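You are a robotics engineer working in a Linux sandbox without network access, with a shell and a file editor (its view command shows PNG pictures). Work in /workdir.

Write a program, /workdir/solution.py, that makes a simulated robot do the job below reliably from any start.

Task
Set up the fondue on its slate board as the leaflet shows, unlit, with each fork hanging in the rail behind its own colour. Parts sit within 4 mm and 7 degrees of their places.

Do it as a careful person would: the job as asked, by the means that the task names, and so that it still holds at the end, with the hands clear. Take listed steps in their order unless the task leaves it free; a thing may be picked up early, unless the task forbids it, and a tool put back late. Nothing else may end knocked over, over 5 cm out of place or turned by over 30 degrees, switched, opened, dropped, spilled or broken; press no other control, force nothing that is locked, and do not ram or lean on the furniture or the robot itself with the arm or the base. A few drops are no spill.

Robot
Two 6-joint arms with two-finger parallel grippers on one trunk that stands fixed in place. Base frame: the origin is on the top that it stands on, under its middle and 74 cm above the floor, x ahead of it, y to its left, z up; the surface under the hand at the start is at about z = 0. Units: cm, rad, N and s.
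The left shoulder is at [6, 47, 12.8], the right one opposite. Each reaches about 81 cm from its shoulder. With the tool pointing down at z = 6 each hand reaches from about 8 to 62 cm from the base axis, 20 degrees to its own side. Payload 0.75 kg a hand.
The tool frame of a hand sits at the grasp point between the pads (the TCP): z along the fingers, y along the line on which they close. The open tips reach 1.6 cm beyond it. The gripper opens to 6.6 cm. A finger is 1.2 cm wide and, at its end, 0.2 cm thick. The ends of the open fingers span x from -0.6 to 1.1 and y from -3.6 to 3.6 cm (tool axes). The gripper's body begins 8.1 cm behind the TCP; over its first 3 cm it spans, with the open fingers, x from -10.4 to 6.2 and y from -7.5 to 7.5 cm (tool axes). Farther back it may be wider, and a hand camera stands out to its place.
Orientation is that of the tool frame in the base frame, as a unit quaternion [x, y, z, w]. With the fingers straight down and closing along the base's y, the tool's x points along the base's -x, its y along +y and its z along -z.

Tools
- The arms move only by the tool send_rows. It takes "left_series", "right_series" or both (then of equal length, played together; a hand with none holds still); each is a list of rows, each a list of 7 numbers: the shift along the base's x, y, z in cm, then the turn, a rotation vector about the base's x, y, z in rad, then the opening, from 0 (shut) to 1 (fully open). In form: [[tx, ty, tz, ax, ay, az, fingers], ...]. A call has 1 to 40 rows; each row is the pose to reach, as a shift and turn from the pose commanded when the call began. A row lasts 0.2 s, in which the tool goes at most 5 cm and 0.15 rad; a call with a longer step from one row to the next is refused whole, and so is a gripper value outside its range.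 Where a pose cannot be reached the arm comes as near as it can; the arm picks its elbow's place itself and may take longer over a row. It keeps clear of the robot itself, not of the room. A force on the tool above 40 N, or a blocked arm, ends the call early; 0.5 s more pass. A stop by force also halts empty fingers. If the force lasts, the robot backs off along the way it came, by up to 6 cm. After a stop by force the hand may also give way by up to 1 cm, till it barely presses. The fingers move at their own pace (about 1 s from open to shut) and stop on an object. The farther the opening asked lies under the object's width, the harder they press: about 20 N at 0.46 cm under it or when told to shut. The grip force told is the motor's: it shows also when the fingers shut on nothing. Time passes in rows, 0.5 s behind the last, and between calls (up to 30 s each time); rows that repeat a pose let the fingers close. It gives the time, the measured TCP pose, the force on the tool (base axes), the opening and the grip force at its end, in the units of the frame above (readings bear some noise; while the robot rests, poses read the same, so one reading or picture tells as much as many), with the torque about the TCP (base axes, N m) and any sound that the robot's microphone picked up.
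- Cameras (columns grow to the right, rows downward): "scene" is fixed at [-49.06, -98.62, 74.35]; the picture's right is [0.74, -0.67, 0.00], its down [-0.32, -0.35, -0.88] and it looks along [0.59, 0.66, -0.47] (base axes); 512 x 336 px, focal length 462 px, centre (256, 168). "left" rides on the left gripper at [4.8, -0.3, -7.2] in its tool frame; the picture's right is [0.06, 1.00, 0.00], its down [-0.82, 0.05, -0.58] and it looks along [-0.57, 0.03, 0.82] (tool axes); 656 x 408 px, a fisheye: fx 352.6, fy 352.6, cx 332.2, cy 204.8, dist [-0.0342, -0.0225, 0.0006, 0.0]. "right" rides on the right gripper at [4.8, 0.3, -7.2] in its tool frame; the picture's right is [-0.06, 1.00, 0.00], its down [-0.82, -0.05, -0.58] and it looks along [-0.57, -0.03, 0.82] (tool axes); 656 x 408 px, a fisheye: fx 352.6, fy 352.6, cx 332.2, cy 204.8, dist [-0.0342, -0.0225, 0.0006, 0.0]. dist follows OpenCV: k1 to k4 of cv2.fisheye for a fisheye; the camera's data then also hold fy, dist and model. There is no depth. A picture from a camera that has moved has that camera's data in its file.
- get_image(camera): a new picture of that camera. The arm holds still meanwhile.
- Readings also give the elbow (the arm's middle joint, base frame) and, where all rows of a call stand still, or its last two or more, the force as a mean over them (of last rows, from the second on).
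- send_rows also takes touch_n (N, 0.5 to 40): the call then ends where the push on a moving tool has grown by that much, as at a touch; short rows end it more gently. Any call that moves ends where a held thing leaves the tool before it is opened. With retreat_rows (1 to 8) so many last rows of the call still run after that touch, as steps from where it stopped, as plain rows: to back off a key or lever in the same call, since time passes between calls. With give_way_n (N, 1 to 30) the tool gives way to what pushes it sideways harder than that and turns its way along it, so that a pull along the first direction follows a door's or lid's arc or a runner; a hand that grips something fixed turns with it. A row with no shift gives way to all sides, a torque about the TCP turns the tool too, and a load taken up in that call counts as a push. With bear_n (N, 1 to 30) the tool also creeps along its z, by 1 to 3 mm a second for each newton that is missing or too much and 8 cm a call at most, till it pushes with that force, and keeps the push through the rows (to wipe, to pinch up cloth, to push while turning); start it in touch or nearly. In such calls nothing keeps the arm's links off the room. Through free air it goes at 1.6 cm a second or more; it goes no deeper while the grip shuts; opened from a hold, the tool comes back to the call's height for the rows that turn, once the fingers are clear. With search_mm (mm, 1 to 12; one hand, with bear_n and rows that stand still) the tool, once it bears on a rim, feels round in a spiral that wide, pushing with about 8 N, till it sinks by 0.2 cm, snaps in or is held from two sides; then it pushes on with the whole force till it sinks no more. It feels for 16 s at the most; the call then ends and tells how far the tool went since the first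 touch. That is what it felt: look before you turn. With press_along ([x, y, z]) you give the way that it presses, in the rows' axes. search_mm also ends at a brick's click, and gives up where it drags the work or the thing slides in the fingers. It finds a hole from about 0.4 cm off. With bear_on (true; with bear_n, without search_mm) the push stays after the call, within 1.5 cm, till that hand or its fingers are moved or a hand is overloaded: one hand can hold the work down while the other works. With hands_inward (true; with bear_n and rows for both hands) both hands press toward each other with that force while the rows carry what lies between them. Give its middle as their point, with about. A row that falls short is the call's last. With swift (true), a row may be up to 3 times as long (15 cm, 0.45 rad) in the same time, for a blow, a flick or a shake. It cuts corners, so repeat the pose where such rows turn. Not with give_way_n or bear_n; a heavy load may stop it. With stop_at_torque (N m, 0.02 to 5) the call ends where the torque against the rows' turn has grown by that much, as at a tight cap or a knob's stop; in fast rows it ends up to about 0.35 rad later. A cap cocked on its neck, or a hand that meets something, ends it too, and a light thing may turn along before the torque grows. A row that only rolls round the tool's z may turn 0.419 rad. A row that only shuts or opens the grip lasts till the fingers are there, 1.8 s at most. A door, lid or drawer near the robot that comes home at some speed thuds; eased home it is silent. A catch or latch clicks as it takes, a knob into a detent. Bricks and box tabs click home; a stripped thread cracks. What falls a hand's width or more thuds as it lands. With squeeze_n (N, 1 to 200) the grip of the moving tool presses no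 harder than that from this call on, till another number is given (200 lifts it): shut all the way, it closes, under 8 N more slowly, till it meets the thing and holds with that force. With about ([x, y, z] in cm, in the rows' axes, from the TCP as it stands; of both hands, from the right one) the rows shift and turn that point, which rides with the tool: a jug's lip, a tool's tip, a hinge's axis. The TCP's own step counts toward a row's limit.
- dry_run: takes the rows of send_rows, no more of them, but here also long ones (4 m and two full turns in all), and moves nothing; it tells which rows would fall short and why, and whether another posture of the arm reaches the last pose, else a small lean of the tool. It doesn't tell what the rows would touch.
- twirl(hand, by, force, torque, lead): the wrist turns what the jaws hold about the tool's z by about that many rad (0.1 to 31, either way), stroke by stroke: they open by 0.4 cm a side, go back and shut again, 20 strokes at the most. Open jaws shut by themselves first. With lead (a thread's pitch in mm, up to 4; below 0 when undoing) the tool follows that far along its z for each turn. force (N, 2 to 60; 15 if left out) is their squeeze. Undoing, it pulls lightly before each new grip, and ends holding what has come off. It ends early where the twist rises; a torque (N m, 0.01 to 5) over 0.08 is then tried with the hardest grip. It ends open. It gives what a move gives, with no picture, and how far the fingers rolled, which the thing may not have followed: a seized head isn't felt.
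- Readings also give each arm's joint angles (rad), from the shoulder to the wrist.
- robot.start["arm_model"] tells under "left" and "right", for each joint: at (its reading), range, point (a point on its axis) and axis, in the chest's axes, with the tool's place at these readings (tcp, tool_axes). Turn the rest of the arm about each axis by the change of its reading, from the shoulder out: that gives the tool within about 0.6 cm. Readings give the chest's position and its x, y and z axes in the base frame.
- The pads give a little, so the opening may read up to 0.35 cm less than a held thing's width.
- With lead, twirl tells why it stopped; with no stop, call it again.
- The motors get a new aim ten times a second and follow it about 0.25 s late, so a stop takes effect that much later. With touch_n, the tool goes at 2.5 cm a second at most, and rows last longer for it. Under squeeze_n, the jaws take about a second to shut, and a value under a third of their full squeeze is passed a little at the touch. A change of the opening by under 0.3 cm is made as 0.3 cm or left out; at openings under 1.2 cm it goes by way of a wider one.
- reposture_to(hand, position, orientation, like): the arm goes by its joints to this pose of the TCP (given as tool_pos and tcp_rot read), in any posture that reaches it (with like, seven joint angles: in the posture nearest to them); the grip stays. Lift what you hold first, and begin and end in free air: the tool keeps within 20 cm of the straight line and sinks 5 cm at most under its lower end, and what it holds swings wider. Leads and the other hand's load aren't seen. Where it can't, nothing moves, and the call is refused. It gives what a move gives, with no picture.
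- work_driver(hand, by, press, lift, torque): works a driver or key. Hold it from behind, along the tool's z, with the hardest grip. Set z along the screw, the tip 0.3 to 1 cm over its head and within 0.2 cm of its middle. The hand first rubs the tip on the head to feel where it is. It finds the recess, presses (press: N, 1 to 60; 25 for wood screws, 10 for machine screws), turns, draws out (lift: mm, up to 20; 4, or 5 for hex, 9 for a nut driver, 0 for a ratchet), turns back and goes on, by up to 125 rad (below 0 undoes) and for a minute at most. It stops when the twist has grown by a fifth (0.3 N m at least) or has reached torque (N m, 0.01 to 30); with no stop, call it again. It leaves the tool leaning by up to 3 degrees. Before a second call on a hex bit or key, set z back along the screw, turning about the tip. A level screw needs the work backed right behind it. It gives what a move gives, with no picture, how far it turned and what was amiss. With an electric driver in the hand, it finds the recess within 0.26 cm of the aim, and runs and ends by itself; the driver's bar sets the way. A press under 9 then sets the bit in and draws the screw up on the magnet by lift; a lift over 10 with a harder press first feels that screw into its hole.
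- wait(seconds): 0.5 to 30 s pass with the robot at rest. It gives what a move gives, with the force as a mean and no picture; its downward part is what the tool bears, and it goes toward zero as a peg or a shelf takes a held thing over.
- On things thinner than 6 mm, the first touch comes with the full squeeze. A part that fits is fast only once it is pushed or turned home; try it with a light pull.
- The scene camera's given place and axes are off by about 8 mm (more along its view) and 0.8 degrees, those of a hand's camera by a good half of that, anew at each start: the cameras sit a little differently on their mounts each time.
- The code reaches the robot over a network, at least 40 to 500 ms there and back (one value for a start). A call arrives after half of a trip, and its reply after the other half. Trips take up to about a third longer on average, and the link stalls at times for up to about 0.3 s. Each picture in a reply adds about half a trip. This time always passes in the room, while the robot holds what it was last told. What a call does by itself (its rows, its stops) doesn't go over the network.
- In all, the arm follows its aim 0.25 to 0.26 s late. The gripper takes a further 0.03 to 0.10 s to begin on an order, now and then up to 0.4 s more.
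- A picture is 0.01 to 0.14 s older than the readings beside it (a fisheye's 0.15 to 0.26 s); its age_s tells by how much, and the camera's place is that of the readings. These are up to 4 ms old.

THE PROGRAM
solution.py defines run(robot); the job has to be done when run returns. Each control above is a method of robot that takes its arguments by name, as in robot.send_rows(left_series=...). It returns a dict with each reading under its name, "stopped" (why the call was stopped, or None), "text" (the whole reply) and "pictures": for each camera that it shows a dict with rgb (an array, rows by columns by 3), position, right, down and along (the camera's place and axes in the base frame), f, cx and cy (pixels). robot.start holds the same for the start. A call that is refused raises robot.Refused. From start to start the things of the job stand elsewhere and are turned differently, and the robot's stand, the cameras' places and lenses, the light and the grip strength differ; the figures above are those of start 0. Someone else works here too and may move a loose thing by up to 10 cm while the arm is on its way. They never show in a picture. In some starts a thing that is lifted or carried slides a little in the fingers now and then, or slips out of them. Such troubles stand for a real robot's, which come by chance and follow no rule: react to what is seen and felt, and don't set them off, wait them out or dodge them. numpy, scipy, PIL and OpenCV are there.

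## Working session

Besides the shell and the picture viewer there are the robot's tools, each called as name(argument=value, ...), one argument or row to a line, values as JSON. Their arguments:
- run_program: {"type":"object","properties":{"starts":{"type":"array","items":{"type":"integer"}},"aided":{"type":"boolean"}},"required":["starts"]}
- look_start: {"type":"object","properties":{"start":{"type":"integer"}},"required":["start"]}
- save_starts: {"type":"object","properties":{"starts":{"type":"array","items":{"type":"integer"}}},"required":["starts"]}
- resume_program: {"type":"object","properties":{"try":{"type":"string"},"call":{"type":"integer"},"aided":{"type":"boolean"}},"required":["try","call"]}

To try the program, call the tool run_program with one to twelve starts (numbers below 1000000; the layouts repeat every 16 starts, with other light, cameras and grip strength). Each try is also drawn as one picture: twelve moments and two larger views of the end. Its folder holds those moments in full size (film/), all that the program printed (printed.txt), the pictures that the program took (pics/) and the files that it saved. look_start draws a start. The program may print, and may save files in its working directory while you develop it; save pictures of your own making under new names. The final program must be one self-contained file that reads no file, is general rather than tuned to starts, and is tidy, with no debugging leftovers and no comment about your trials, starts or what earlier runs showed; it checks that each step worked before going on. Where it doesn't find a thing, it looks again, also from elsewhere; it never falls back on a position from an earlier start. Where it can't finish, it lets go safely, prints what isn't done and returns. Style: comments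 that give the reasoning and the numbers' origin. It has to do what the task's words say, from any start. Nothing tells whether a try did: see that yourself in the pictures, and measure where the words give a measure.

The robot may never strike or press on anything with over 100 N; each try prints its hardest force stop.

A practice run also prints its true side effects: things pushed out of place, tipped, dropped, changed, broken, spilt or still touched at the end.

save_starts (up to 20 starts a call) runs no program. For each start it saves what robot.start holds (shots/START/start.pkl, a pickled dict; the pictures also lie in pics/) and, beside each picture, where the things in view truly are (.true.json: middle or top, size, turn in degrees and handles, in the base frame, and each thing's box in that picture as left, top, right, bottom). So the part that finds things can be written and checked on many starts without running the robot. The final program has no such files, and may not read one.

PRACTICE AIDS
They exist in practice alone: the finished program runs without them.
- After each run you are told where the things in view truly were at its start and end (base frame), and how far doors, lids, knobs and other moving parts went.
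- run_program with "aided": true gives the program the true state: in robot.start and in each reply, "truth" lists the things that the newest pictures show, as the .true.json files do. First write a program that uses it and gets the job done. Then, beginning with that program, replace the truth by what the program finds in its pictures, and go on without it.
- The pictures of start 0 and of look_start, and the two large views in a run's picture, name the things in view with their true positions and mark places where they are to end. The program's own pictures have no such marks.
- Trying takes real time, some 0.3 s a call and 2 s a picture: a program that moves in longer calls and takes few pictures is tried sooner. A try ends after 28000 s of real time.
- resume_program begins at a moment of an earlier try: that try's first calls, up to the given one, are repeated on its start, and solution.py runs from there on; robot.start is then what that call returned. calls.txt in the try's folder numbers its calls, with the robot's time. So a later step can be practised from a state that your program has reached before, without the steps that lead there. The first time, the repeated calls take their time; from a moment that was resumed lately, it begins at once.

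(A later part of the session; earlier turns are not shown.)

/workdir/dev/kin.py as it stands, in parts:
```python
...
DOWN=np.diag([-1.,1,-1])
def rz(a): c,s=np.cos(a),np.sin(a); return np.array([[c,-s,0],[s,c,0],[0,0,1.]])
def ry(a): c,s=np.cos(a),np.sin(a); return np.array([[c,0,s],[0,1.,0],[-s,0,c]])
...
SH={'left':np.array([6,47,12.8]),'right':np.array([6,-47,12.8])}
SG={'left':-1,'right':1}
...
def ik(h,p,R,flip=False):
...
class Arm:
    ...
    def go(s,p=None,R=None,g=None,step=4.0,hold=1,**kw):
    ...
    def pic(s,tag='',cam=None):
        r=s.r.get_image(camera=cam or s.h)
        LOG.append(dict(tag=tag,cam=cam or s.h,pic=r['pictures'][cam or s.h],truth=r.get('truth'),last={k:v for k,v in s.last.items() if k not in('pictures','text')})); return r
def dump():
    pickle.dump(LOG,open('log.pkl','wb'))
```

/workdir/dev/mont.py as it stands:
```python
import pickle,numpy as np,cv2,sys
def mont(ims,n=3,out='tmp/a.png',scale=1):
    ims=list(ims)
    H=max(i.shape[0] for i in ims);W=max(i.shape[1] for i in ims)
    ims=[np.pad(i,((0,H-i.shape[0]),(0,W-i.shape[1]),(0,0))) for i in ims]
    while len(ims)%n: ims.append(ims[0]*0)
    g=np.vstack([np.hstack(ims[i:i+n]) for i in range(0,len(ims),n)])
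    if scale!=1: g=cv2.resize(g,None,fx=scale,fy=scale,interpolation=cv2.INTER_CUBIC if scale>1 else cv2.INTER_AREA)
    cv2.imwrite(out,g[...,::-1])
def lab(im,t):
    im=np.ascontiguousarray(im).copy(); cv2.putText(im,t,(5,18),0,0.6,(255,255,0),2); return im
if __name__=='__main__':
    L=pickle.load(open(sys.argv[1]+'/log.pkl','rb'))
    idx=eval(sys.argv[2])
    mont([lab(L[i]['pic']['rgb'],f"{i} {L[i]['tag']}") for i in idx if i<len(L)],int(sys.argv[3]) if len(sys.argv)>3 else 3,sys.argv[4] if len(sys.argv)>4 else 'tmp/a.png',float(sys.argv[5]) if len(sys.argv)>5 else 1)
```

View /workdir/tmp/a.png

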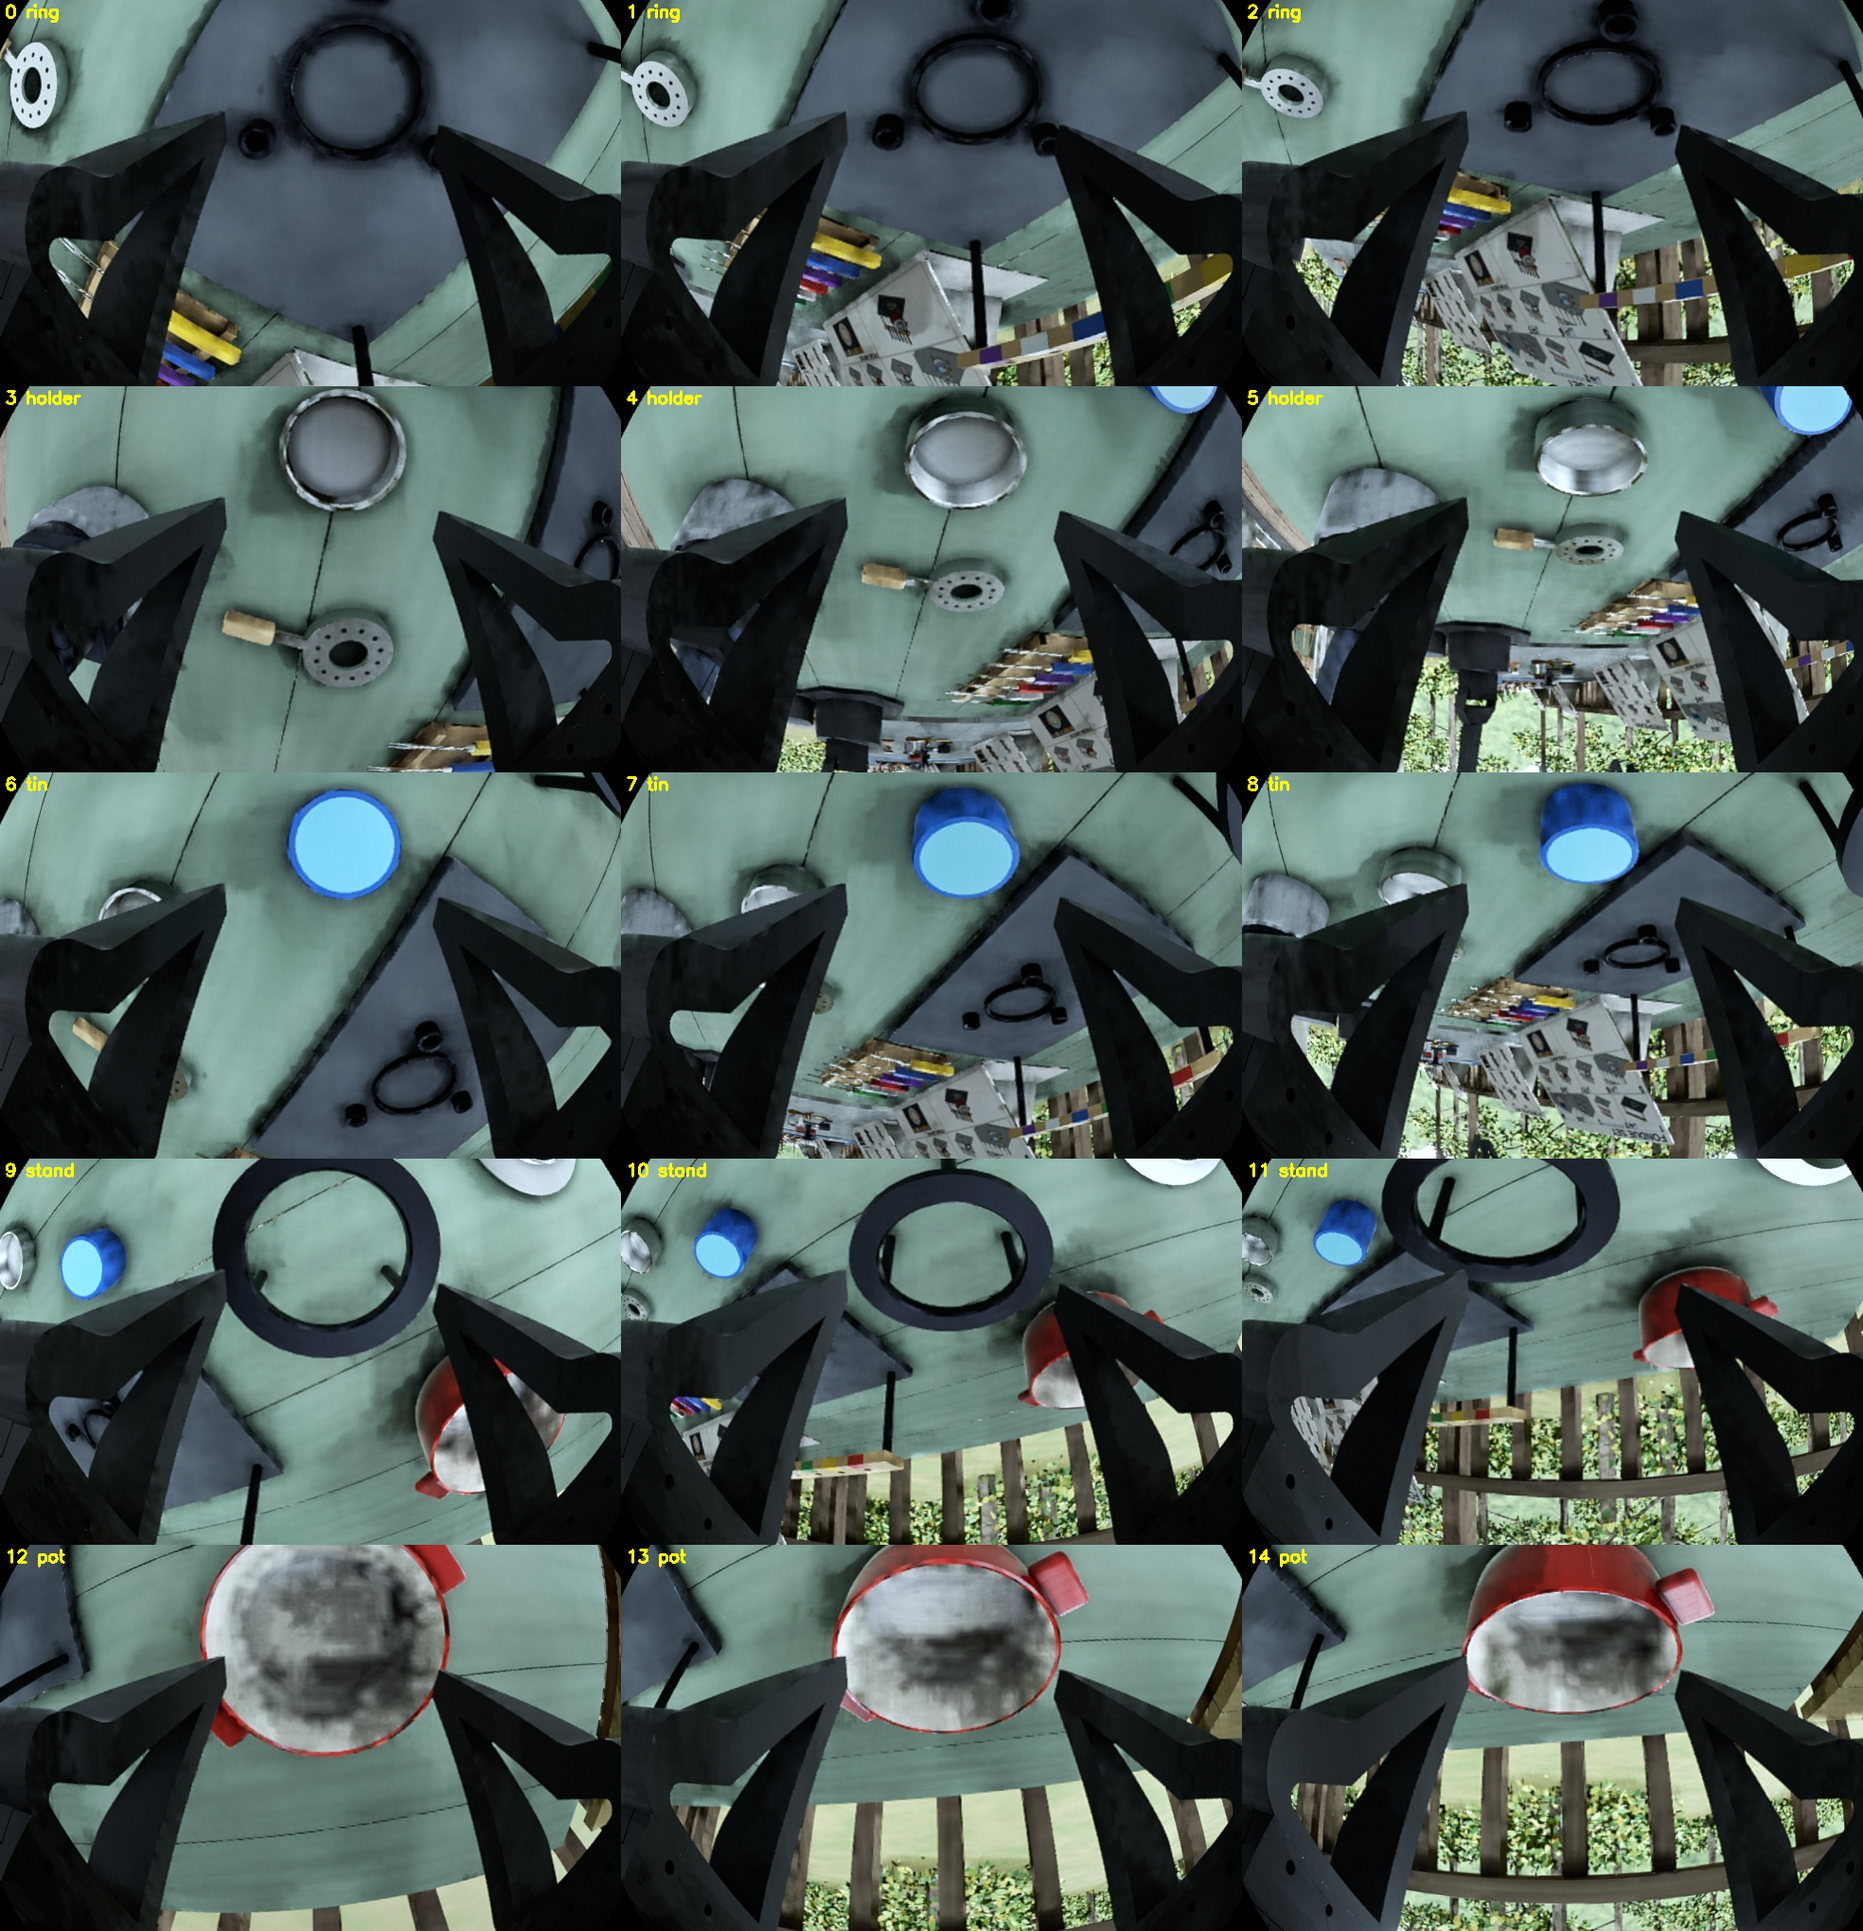

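View /workdir/tmp/b.png

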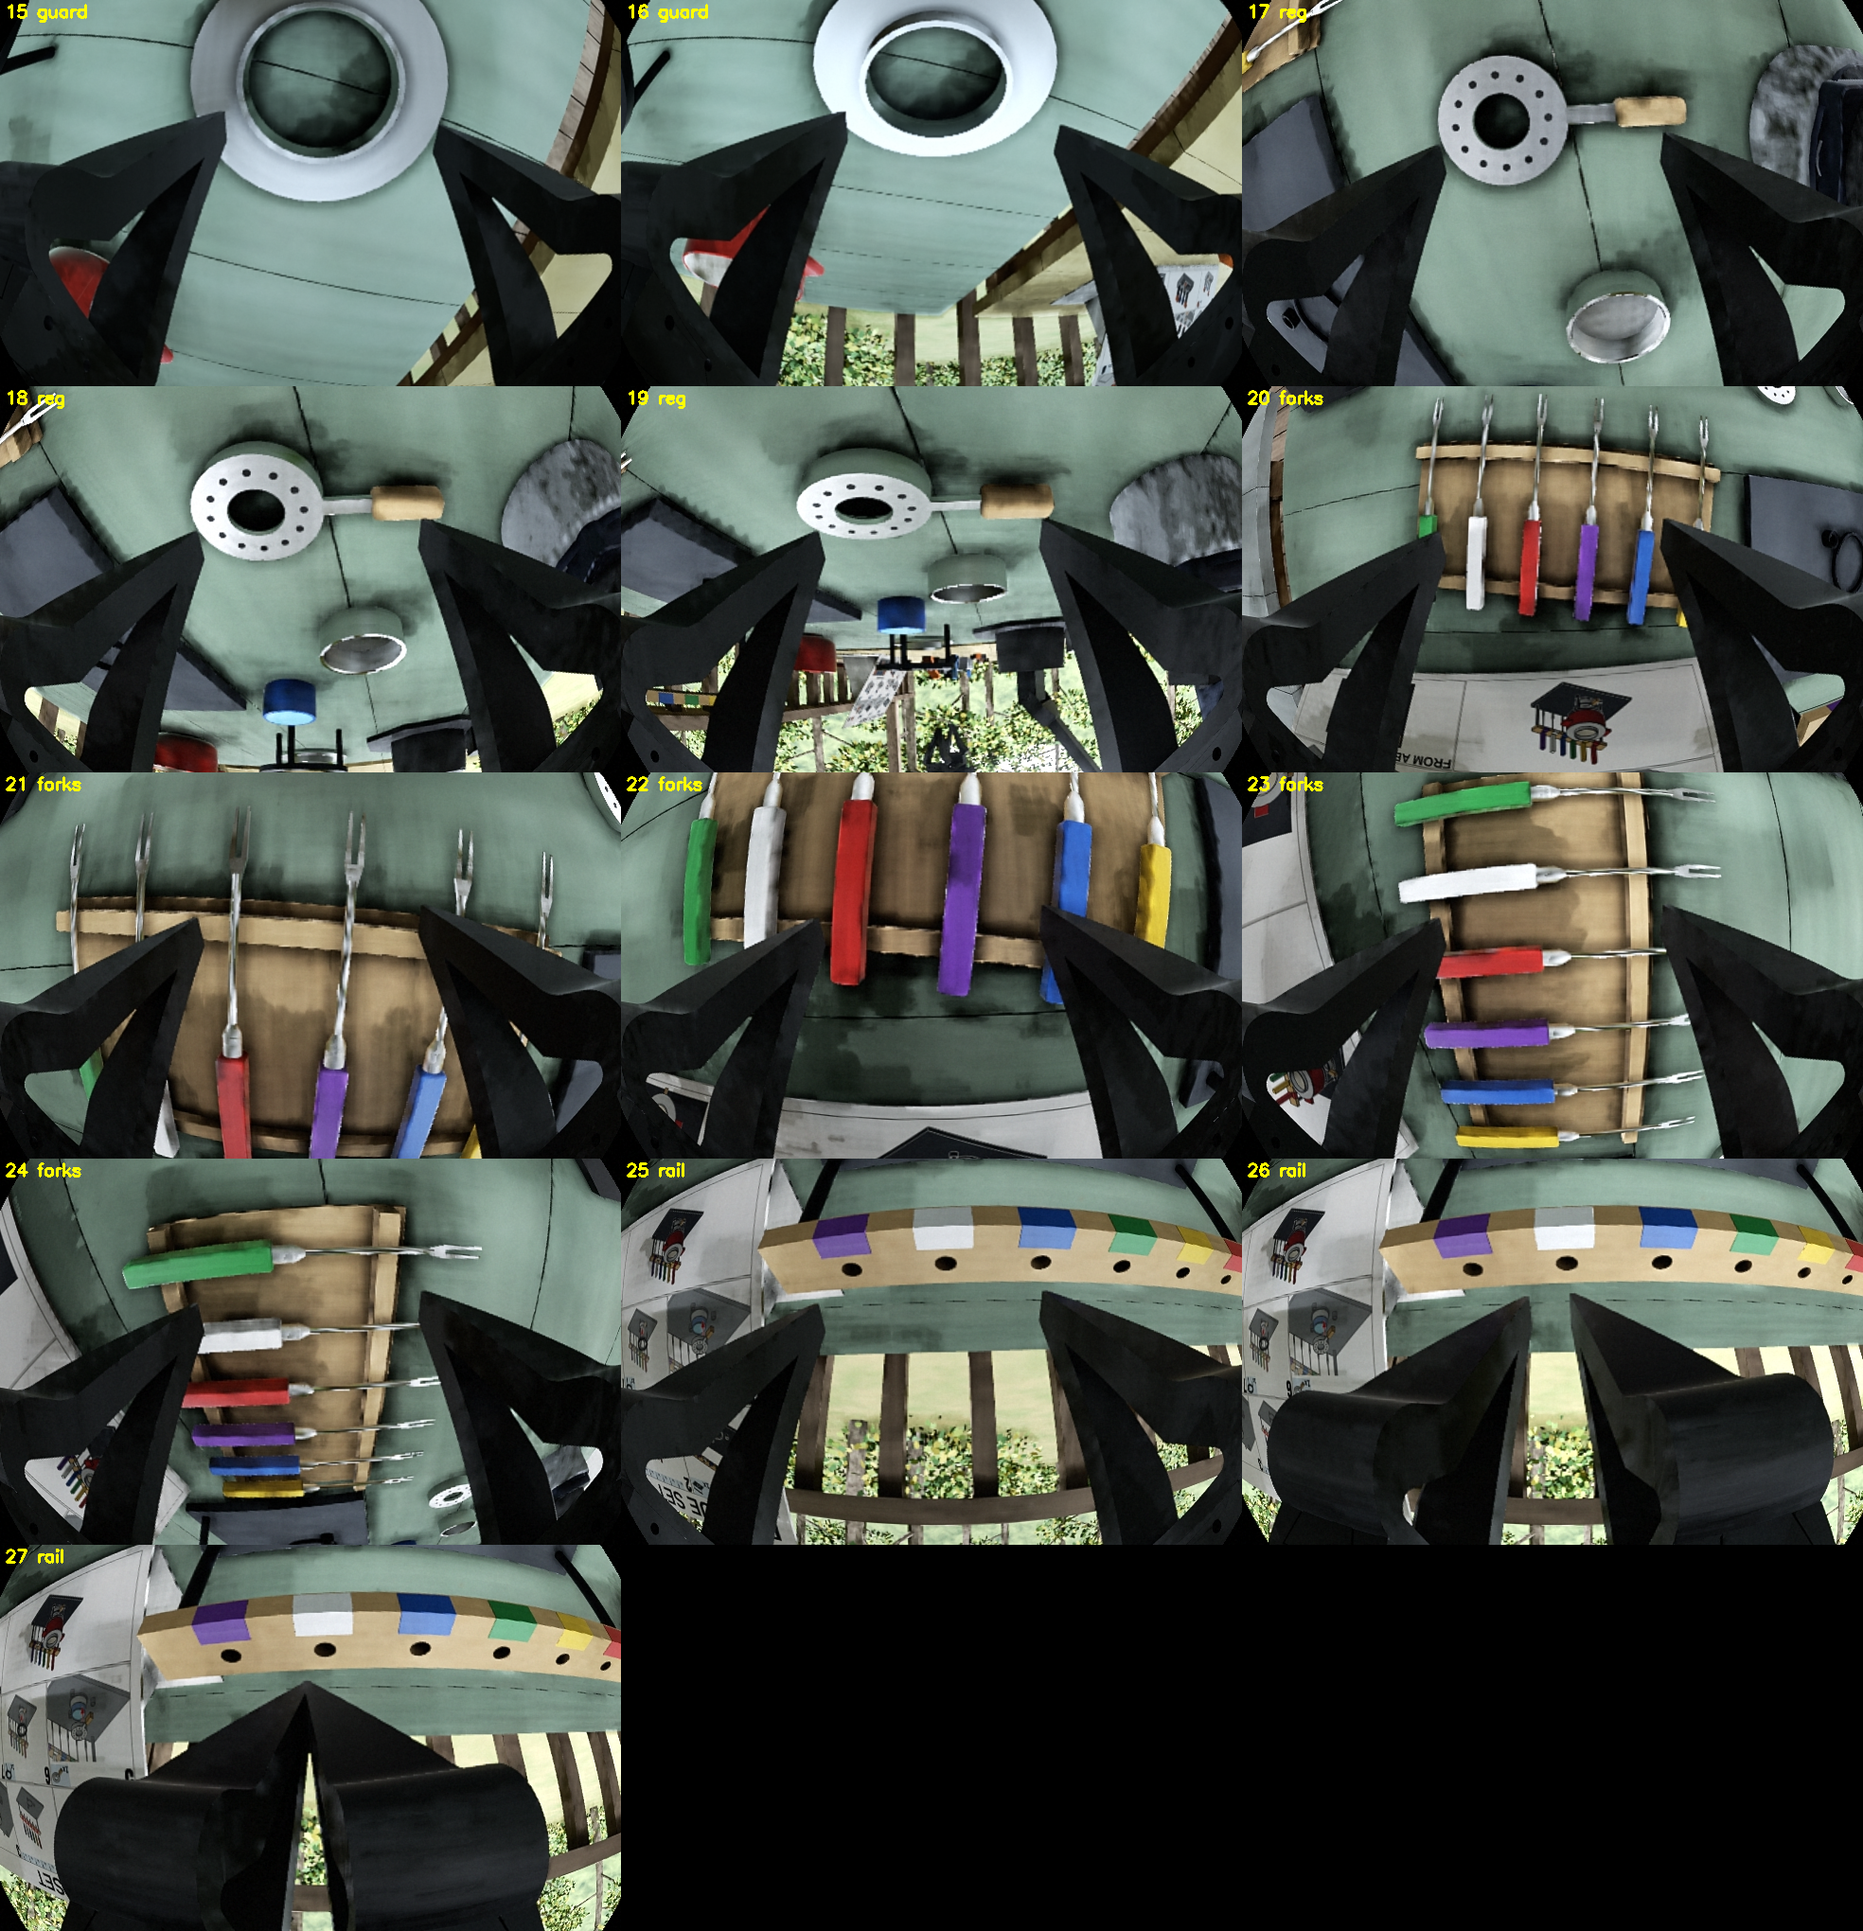

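```bash
cd /workdir; cat dev/kin.py - > solution.py <<'E'
def run(robot):
    a=Arm(robot,'right'); l=Arm(robot,'left')
    b=[t for t in robot.start['truth'] if t['name']=='fondue board'][0]
    c=np.array(b['centre'])
    rng=np.random.default_rng(int(c[0]*10))
    a.go([25,-40,30]); l.go([25,40,30])
    for arm in (l,a):
        n=0
        while n<30:
            t=c+rng.uniform(-3,3,3)+[2,0,0]
            az0=np.arctan2(*(t-SH[arm.h])[1::-1])
            az=az0+rng.uniform(-0.9,0.9); tilt=rng.uniform(0,1.1); roll=rng.uniform(-1.0,1.0); dist=rng.uniform(24,38); off=0.33
            R=rz(az)@ry(-tilt)@DOWN@rz(roll)
            d=R@np.array([-np.sin(off),0,np.cos(off)])
            p=np.array(t)-d*dist-R@np.array([4.8,0,-7.2])
            q=ik(arm.h,p,R)
            if q is None or p[2]<18 or q[4]<0.4 or q[2]<0.5 or (p-R[:,2]*20)[0]<14 or abs(q[3])>1.5: continue
            if arm.h=='right' and (p-R[:,2]*20)[0]>42: continue
            arm.go(p,R,hold=2); arm.pic('b'); n+=1
            if 'short' in arm.last['text']: print(arm.last['text'])
        arm.go([25,40*-SG[arm.h],30],DOWN)
    dump()
E
cat > dev/cam.py <<'E'
import numpy as np, cv2
def camRT(p):
    R=np.stack([p['right'],p['down'],p['along']],1); u,_,v=np.linalg.svd(R); return u@v,np.array(p['position'],float)
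def projc(p,X):
    r=np.hypot(X[...,0],X[...,1])+1e-12
    if 'dist' in p:
        th=np.arctan2(r,X[...,2]); k=p['dist']; t2=th*th
        s=th*(1+t2*(k[0]+t2*(k[1]+t2*(k[2]+t2*k[3]))))/r
    else: s=1/X[...,2]
    return np.stack([p['cx']+p['f']*s*X[...,0],p['cy']+p.get('fy',p['f'])*s*X[...,1]],-1)
def proj(p,X,RT=None):
    R,T=RT or camRT(p); return projc(p,(np.asarray(X,float)-T)@R)
def rayc(p,uv):
    uv=np.asarray(uv,float)
    x=(uv[...,0]-p['cx'])/p['f'];y=(uv[...,1]-p['cy'])/p.get('fy',p['f']); d=np.hypot(x,y)+1e-12
    if 'dist' in p:
        th=d.copy();k=p['dist']
        for _ in range(12): t2=th*th; th=d/(1+t2*(k[0]+t2*(k[1]+t2*(k[2]+t2*k[3]))))
    else: th=np.arctan(d)
    return np.stack([np.sin(th)*x/d,np.sin(th)*y/d,np.cos(th)],-1)
def onplane(p,uv,z,RT=None):
    R,T=RT or camRT(p); d=rayc(p,uv)@R.T; return T+d*((z-T[2])/d[...,2])[...,None]
def ortho(p,c,z,half=16,res=0.04,RT=None):
    g=np.arange(-half,half,res); X=np.stack([c[0]-g[:,None]+0*g,c[1]-g[None]+0*g[:,None],np.full((len(g),len(g)),z)],-1)
    uv=proj(p,X,RT).astype('f4'); return cv2.remap(p['rgb'],uv[...,0],uv[...,1],cv2.INTER_CUBIC)
E
```

```text
(no output)
```

run_program(
  starts=[0,14,3],
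  aided=true,
)

```text
start 0: the program ran to its end; ended at 147 s after 124 calls; force stops 0; side effects: none; picture: runs/005_start0/film.png
truly, at the start (base frame, cm): fondue board middle [41.3, 3.6, 6.3], turned -89.0 degrees; burner holder middle [13.3, 4.3, 1.1], turned -38.0 degrees; fuel tin middle [25.7, 3.4, 1.6], turned 113.0 degrees; flame regulator middle [22.5, -9.7, 0.9], turned -116.0 degrees; pot stand middle [36.6, 27.4, 3.5], turned -95.0 degrees; fondue pot middle [54.8, 33.8, 3.6], turned -109.0 degrees; splash guard middle [27.8, 49.7, 1.1], turned 148.0 degrees; fondue fork middle [34.3, -33.7, 1.8], turned -89.0 degrees; fondue fork middle [34.0, -21.1, 1.8], turned -89.0 degrees; fondue fork middle [34.5, -42.1, 1.8], turned -89.0 degrees; fondue fork middle [34.1, -25.3, 1.8], turned -89.0 degrees; fondue fork middle [34.4, -37.9, 1.8], turned -89.0 degrees; fondue fork middle [34.2, -29.5, 1.8], turned -89.0 degrees; fork rest middle [35.6, -31.5, 0.8], turned -89.0 degrees
truly, at the end (base frame, cm): fondue board middle [41.3, 3.6, 6.3], turned -89.0 degrees; burner holder middle [13.3, 4.3, 1.1], turned -38.0 degrees; fuel tin middle [25.7, 3.4, 1.6], turned 113.0 degrees; flame regulator middle [22.5, -9.7, 0.9], turned -116.0 degrees; pot stand middle [36.6, 27.4, 3.5], turned -95.0 degrees; fondue pot middle [54.8, 33.8, 3.6], turned -109.0 degrees; splash guard middle [27.8, 49.7, 1.1], turned 148.0 degrees; fondue fork middle [34.3, -33.7, 1.8], turned -89.0 degrees; fondue fork middle [34.0, -21.1, 1.8], turned -89.0 degrees; fondue fork middle [34.5, -42.1, 1.8], turned -89.0 degrees; fondue fork middle [34.1, -25.3, 1.8], turned -89.0 degrees; fondue fork middle [34.4, -37.9, 1.8], turned -89.0 degrees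; fondue fork middle [34.2, -29.5, 1.8], turned -89.0 degrees; fork rest middle [35.6, -31.5, 0.8], turned -89.0 degrees
0 cmd [31.86 -5.28 28.44] err [-0.13  0.01 -0.23] [ 0.1  0.4 -0.3] F [-6.8, -11.4, -7.3] w 6.6 0.0 None
right t 99.3 cmd [ 40.89 -14.13  25.46] err [ 0.07 -0.09 -0.  ] [0.6 0.7 0.1] F [-4.1, -1.5, -0.2] w 6.6 0.0 None
right t 102.0 cmd [32.16 -1.12 25.9 ] err [-0.28 -0.1  -0.07] [0.1 0.3 0.2] F [-3.9, -10.2, -5.4] w 6.6 0.0 None
right t 104.0 cmd [29.38 -6.42 18.09] err [ 0.07 -0.18 -0.77] [-0.8  0.9  0.3] F [3.8, 10.5, 1.0] w 6.6 0.0 None
right t 106.7 cmd [ 43.31 -16.42  26.08] err [-0.04 -0.15 -0.08] [-0.2  1.5  0.5] F [-8.8, -3.2, -5.7] w 6.6 0.0 None
right t 110.7 cmd [27.44  0.76 20.61] err [-0.06 -0.2  -0.15] [-0.8 -0.7  0.4] F [-2.4, -11.6, -2.6] w 6.6 0.0 None
right t 112.4 cmd [28.97  2.53 19.73] err [-0.39 -0.19 -0.31] [-1.2 -0.2 -0.1] F [-3.1, -10.2, -2.0] w 6.6 0.1 None
right t 116.0 cmd [37.69 -5.79 19.58] err [-0.11 -0.25 -0.18] [0.1 0.8 0.3] F [-7.1, -6.7, -3.6] w 6.6 0.0 None
right t 117.8 cmd [29.84 -3.98 21.28] err [-0.25 -0.19  0.12] [-0.2  1.   0.6] F [-3.7, -10.4, -3.7] w 6.6 0.0 None
right t 119.5 cmd [28.54 -7.05 28.27] err [ 0.08  0.22 -1.06] [-1.   0.9 -0.1] F [1.5, 2.0, -4.4] w 6.6 0.0 None
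right t 121.5 cmd [27.72 -1.81 24.72] err [ 0.01 -0.14 -0.13] [-0.1 -0.   0.3] F [-3.4, -11.0, -4.7] w 6.6 0.1 None
right t 124.2 cmd [32.23 -5.52 22.01] err [-0.08  0.21 -1.  ] [-1.   1.4  0.2] F [4.9, 11.5, 1.6] w 6.6 0.1 None
right t 126.2 cmd [ 38.77 -15.21  20.71] err [ 0.08 -0.02 -0.56] [-0.9  1.8  0.6] F [8.4, 6.2, -0.8] w 6.6 0.0 None
right t 130.4 cmd [26.85  0.53 27.86] err [ 0.04 -0.16 -0.13] [-0.6 -0.7  0.2] F [-3.6, -12.4, -6.2] w 6.6 0.1 None
right t 133.4 cmd [41.08 -6.1  21.45] err [ 0.02 -0.41 -0.25] [0.1 0.9 0. ] F [-10.0, -10.4, -4.9] w 6.6 0.0 None
right t 135.1 cmd [31.22 -4.96 23.35] err [-0.24  0.13 -1.02] [-0.9  1.4  0.4] F [6.0, 11.8, 2.7] w 6.6 0.0 None
right t 137.3 cmd [ 36.4  -12.82  20.59] err [-0.1  -0.04 -0.63] [-0.2  1.  -0. ] F [8.3, 4.6, 1.3] w 6.6 0.0 None
right t 139.2 cmd [36.3  -4.5  23.67] err [-0.09 -0.23 -0.22] [0.1 0.4 0.1] F [-5.6, -9.2, -4.8] w 6.6 0.1 None
right t 141.0 cmd [32.82 -0.5  21.25] err [-0.17 -0.21 -0.26] [ 0.3  0.8 -0.1] F [-6.4, -12.8, -4.8] w 6.6 0.1 None
right t 142.4 cmd [29.49 -0.65 22.54] err [-0.12  0.03 -1.16] [-1.2  0.8  0.5] F [5.7, 13.8, 3.1] w 6.6 0.1 None
right t 144.6 cmd [38.94 -8.94 23.68] err [-0.03 -0.38 -0.03] [ 0.   0.8 -0.5] F [-8.7, -6.2, -4.4] w 6.6 0.1 None
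right t 147.2 cmd [ 25. -40.  30.] err [0.14 0.21 0.26] [ 0.7 -0.2  0.3] F [5.0, 1.8, 4.0] w 6.6 0.0 None

start 14: the program ran to its end; ended at 168 s after 124 calls; force stops 0; side effects: none; picture: runs/005_start14/film.png
truly, at the start (base frame, cm): fondue board middle [41.4, -1.5, 6.3], turned -94.0 degrees; burner holder middle [14.7, -12.8, 1.1], turned 95.0 degrees; fuel tin middle [25.6, -0.9, 1.6], turned -95.0 degrees; flame regulator middle [16.0, -1.4, 0.9], turned -109.0 degrees; pot stand middle [18.2, 18.7, 3.5], turned 27.0 degrees; fondue pot middle [49.9, 29.4, 3.6], turned 20.0 degrees; splash guard middle [28.1, 41.1, 1.1], turned -48.0 degrees; fondue fork middle [28.7, -37.2, 1.8], turned -106.0 degrees; fondue fork middle [32.1, -25.1, 1.8], turned -106.0 degrees; fondue fork middle [26.4, -45.3, 1.8], turned -106.0 degrees; fondue fork middle [30.9, -29.1, 1.8], turned -106.0 degrees; fondue fork middle [27.5, -41.2, 1.8], turned -106.0 degrees; fondue fork middle [29.8, -33.2, 1.8], turned -106.0 degrees; fork rest middle [30.5, -35.5, 0.8], turned -106.0 degrees; leaflet middle [67.4, -35.3, 13.3], turned -86.0 degrees
truly, at the end (base frame, cm): fondue board middle [41.4, -1.5, 6.3], turned -94.0 degrees; burner holder middle [14.7, -12.8, 1.1], turned 95.0 degrees; fuel tin middle [25.6, -0.9, 1.6], turned -95.0 degrees; flame regulator middle [16.0, -1.4, 0.9], turned -109.0 degrees; pot stand middle [18.2, 18.7, 3.5], turned 27.0 degrees; fondue pot middle [49.9, 29.4, 3.6], turned 20.0 degrees; splash guard middle [28.1, 41.1, 1.1], turned -48.0 degrees; fondue fork middle [28.7, -37.2, 1.8], turned -106.0 degrees; fondue fork middle [32.1, -25.1, 1.8], turned -106.0 degrees; fondue fork middle [26.4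, -45.3, 1.8], turned -106.0 degrees; fondue fork middle [30.9, -29.1, 1.8], turned -106.0 degrees; fondue fork middle [27.5, -41.2, 1.8], turned -106.0 degrees; fondue fork middle [29.8, -33.2, 1.8], turned -106.0 degrees; fork rest middle [30.5, -35.5, 0.8], turned -106.0 degrees
09 -0.29  0.32] [-0.3  1.4  0.8] F [1.2, 0.0, 4.5] w 6.59 0.0 None
right t 120.5 cmd [ 37.84 -20.41  22.41] err [ 0.22 -0.02 -0.38] [0.1 1.  0.2] F [9.6, 3.6, 1.8] w 6.59 0.1 None
right t 122.7 cmd [27.99 -8.67 21.72] err [ 0.03  0.01 -0.15] [-0.2 -0.1  0.2] F [-1.8, -8.5, -3.7] w 6.59 0.1 None
right t 124.3 cmd [26.34 -7.87 22.89] err [ 0.06  0.03 -0.99] [-1.4  0.2  0. ] F [0.1, 2.6, -3.9] w 6.59 0.0 None
right t 126.5 cmd [ 40.75 -11.43  28.07] err [ 0.04 -0.12 -0.33] [ 0.3  0.5 -0.5] F [-10.3, -8.9, -8.0] w 6.59 0.0 None
right t 130.0 cmd [ 41.77 -17.53  21.75] err [ 0.15  0.05 -0.73] [-0.9  2.1  0.9] F [11.0, 5.5, 0.6] w 6.59 0.1 None
right t 133.2 cmd [ 34.95 -13.29  33.37] err [-0.11 -0.03 -0.06] [ 0.   0.3 -0.1] F [-9.6, -9.9, -10.4] w 6.59 0.0 None
right t 135.4 cmd [38.57 -9.6  22.49] err [-0.12 -0.12  0.36] [0.2 0.8 0.3] F [0.3, 1.1, 4.8] w 6.59 0.0 None
right t 137.4 cmd [ 32.4  -11.99  21.08] err [ 0.15 -0.03 -0.48] [-0.7  0.9  0.2] F [8.1, 8.8, 2.8] w 6.59 0.1 None
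right t 140.0 cmd [27.32 -1.57 21.48] err [-0.08 -0.03 -0.18] [-0.6 -0.4  0.1] F [-2.3, -10.9, -4.6] w 6.59 0.1 None
right t 141.8 cmd [31.93 -2.44 23.45] err [-0.08 -0.03 -0.12] [-0.5 -0.6 -0.1] F [-5.1, -11.5, -5.6] w 6.59 0.0 None
right t 144.9 cmd [ 36.82 -15.71  31.79] err [0.02 0.06 0.03] [ 0.1  0.4 -0.2] F [-10.4, -7.8, -7.9] w 6.59 0.1 None
right t 147.3 cmd [ 39.58 -22.06  22.24] err [ 0.04 -0.03 -0.41] [-0.1  2.   0.6] F [10.2, 3.3, 1.7] w 6.59 0.1 None
right t 149.3 cmd [ 33.94 -12.97  21.25] err [-0.02 -0.41  0.01] [-0.2  1.2  0.6] F [-4.3, -7.1, -4.5] w 6.59 0.0 None
right t 151.1 cmd [ 41.56 -11.26  20.92] err [-0.27 -0.46 -0.23] [0.1 1.  0.1] F [-8.2, -6.4, -4.0] w 6.59 0.0 None
right t 152.8 cmd [35.8  -9.53 20.87] err [ 0.22 -0.03 -0.97] [-0.4  1.6  0.6] F [7.7, 10.7, 1.9] w 6.59 0.0 None
right t 154.8 cmd [ 42.97 -17.31  19.75] err [ 0.09 -0.31  0.1 ] [0.2 0.7 0.3] F [-4.5, -1.8, 0.5] w 6.59 0.1 None
right t 158.4 cmd [36.6  -4.41 21.08] err [-0.23 -0.1  -0.09] [-0.4 -0.2  0.3] F [-4.6, -11.6, -4.3] w 6.59 0.0 None
right t 160.2 cmd [28.   -3.41 24.63] err [-0.1   0.32 -0.71] [-1.4  0.3  0.4] F [1.8, 12.7, 3.9] w 6.59 0.1 None
right t 163.0 cmd [28.09 -7.06 23.38] err [-0.02 -0.09 -0.43] [-0.6  0.8  0.4] F [-2.3, -4.8, -4.9] w 6.59 0.1 None
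right t 165.0 cmd [ 35.91 -11.51  30.42] err [-0.09  0.06  0.15] [ 0.1  0.5 -0.4] F [-9.6, -11.8, -10.8] w 6.59 0.0 None
right t 167.6 cmd [ 25. -40.  30.] err [0.25 0.13 0.39] [ 0.3 -0.3  0.2] F [5.6, 2.3, 4.1] w 6.59 0.1 None

start 3: the program ran to its end; ended at 196 s after 124 calls; force stops 0; side effects: none; picture: runs/005_start3/film.png
truly, at the start (base frame, cm): fondue board middle [36.2, 0.8, 6.3], turned -95.0 degrees; burner holder middle [32.3, 22.3, 1.1], turned 112.0 degrees; fuel tin middle [12.9, 11.4, 1.6], turned -114.0 degrees; flame regulator middle [15.5, -2.5, 0.9], turned -112.0 degrees; pot stand middle [10.2, 27.4, 3.5], turned -143.0 degrees; fondue pot middle [53.5, 31.0, 3.6], turned 46.0 degrees; splash guard middle [29.9, 42.5, 1.1], turned 99.0 degrees; fondue fork middle [36.9, -32.9, 1.8], turned -90.0 degrees; fondue fork middle [36.9, -20.3, 1.8], turned -90.0 degrees; fondue fork middle [36.9, -41.3, 1.8], turned -90.0 degrees; fondue fork middle [36.9, -24.5, 1.8], turned -90.0 degrees; fondue fork middle [36.9, -37.1, 1.8], turned -90.0 degrees; fondue fork middle [36.9, -28.7, 1.8], turned -90.0 degrees; fork rest middle [38.2, -30.8, 0.8], turned -90.0 degrees; leaflet middle [65.0, -31.6, 13.3], turned -86.0 degrees
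truly, at the end (base frame, cm): fondue board middle [36.2, 0.8, 6.3], turned -95.0 degrees; burner holder middle [32.3, 22.3, 1.1], turned 112.0 degrees; fuel tin middle [12.9, 11.4, 1.6], turned -114.0 degrees; flame regulator middle [15.5, -2.5, 0.9], turned -112.0 degrees; pot stand middle [10.2, 27.4, 3.5], turned -143.0 degrees; fondue pot middle [53.5, 31.0, 3.6], turned 46.0 degrees; splash guard middle [29.9, 42.5, 1.1], turned 99.0 degrees; fondue fork middle [36.9, -32.9, 1.8], turned -90.0 degrees; fondue fork middle [36.9, -20.3, 1.8], turned -90.0 degrees; fondue fork middle [36.9, -41.3, 1.8], turned -90.0 degrees; fondue fork middle [36.9, -24.5, 1.8], turned -90.0 degrees; fondue fork middle [36.9, -37.1, 1.8], turned -90.0 degrees; fondue fork middle [36.9, -28.7, 1.8], turned -90.0 degrees; fork rest middle [38.2, -30.8, 0.8], turned -90.0 degrees
 [24.7  -7.79 19.23] err [-0.02 -0.37  0.01] [-0.1  0.1  0.2] F [-1.5, -7.2, -2.3] w 6.6 0.0 None
right t 134.1 cmd [25.61 -2.31 26.19] err [-0.   -0.06 -0.21] [0.1 0.3 0.1] F [-2.4, -12.2, -6.4] w 6.6 0.0 None
right t 136.2 cmd [31.72 -2.19 21.34] err [ 0.32 -0.35 -0.  ] [0.2 0.3 0. ] F [-6.2, -12.5, -5.4] w 6.6 0.1 None
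right t 138.9 cmd [ 26.06 -11.86  24.23] err [ 0.1   0.19 -0.32] [-0.8  1.3 -0. ] F [3.8, 8.8, 3.6] w 6.6 0.0 None
right t 142.3 cmd [ 30.07 -19.28  19.95] err [-0.05  0.04 -0.25] [0.3 0.8 0.3] F [6.7, 4.7, 1.9] w 6.6 0.0 None
right t 145.0 cmd [29.86 -4.49 25.46] err [-0.23 -0.25 -0.32] [ 0.3  0.5 -0.1] F [-5.6, -10.3, -6.0] w 6.6 0.0 None
right t 148.1 cmd [ 31.96 -11.41  31.06] err [ 0.15  0.59 -0.58] [-0.5  1.8 -0.1] F [7.8, 10.9, 6.4] w 6.6 0.1 None
right t 150.8 cmd [ 35.2  -10.64  19.79] err [-0.1   0.05 -0.73] [-0.3  1.5  0.2] F [8.3, 7.8, 1.5] w 6.6 0.0 None
right t 153.0 cmd [ 33.51 -10.52  18.22] err [ 0.03  0.   -0.63] [-0.4  1.7  0.4] F [7.7, 8.1, 1.4] w 6.6 0.1 None
right t 155.5 cmd [ 28.53 -20.85  22.72] err [ 0.11  0.19 -0.25] [0.3 0.9 0.4] F [4.8, 5.2, 1.7] w 6.6 0.0 None
right t 158.6 cmd [ 37.78 -13.62  27.73] err [-0.06 -0.3  -0.11] [-0.   1.9  0. ] F [-8.2, -6.3, -5.7] w 6.6 0.1 None
right t 161.1 cmd [ 34.12 -21.35  23.67] err [ 0.27 -0.09 -0.01] [-0.4  1.8  0.7] F [7.5, 3.5, 1.7] w 6.6 0.2 None
right t 165.4 cmd [26.83 -6.07 20.05] err [-0.18 -0.35 -0.1 ] [-0.3 -0.3 -0.1] F [-2.9, -8.3, -3.9] w 6.6 0.0 None
right t 168.5 cmd [31.   -3.88 21.25] err [-0.25 -0.1  -0.13] [ 0.3  0.7 -0. ] F [-6.3, -11.0, -4.1] w 6.6 0.0 None
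right t 171.0 cmd [36.67 -4.26 23.27] err [ 0.02 -0.09 -0.07] [ 0.   1.1 -0.4] F [-9.9, -13.7, -8.0] w 6.6 0.1 None
right t 174.2 cmd [ 28.68 -13.97  26.02] err [ 0.19  0.19 -0.47] [-0.   0.7  0.2] F [6.3, 6.4, 3.0] w 6.6 0.1 None
right t 177.9 cmd [ 35.07 -11.6   23.55] err [-0.3  -0.12 -0.17] [-0.4  1.8  0.6] F [-6.6, -4.9, -4.8] w 6.6 0.0 None
right t 181.8 cmd [ 22.09 -15.8   23.34] err [0.17 0.08 0.13] [ 0.2 -0.1 -0.1] F [3.6, 6.7, 1.8] w 6.6 0.1 None
right t 184.7 cmd [28.05 -1.56 20.65] err [ 0.01 -0.27 -0.34] [-0.5 -0.4  0.2] F [-2.8, -10.0, -3.6] w 6.6 0.1 None
right t 189.4 cmd [30.33 -9.55 20.39] err [ 0.02  0.24 -0.48] [-0.7  1.5  0.5] F [4.8, 9.2, 0.4] w 6.6 0.0 None
right t 191.9 cmd [36.45 -7.26 26.98] err [ 0.05 -0.17 -0.22] [-0.   1.   0.2] F [-9.0, -12.0, -8.4] w 6.6 0.1 None
right t 195.6 cmd [ 25. -40.  30.] err [0.06 0.07 0.38] [ 0.5 -0.5  0.2] F [5.2, 2.8, 4.2] w 6.6 0.0 None
```

```bash
cd /workdir; python3 -c "
import sys;sys.path.insert(0,'dev')
from kin import *;from cam import *;from mont import *
d=pickle.load(open('shots/0/start.pkl','rb'))['pictures']['left']
a=ortho(d,(41.3,3.6),1.0,half=18);b=ortho(d,(41.3,3.6),12.6,half=18)
for im in (a,b):
  for k in range(0,900,50): im[k,::4]=(255,0,0);im[::4,k]=(255,0,0)
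mont([a,b],2)
"; python3 dev/mont.py runs/005_start0 "range(0,60,5)" 4 tmp/b.png 0.7
```

```text
(no output)
```

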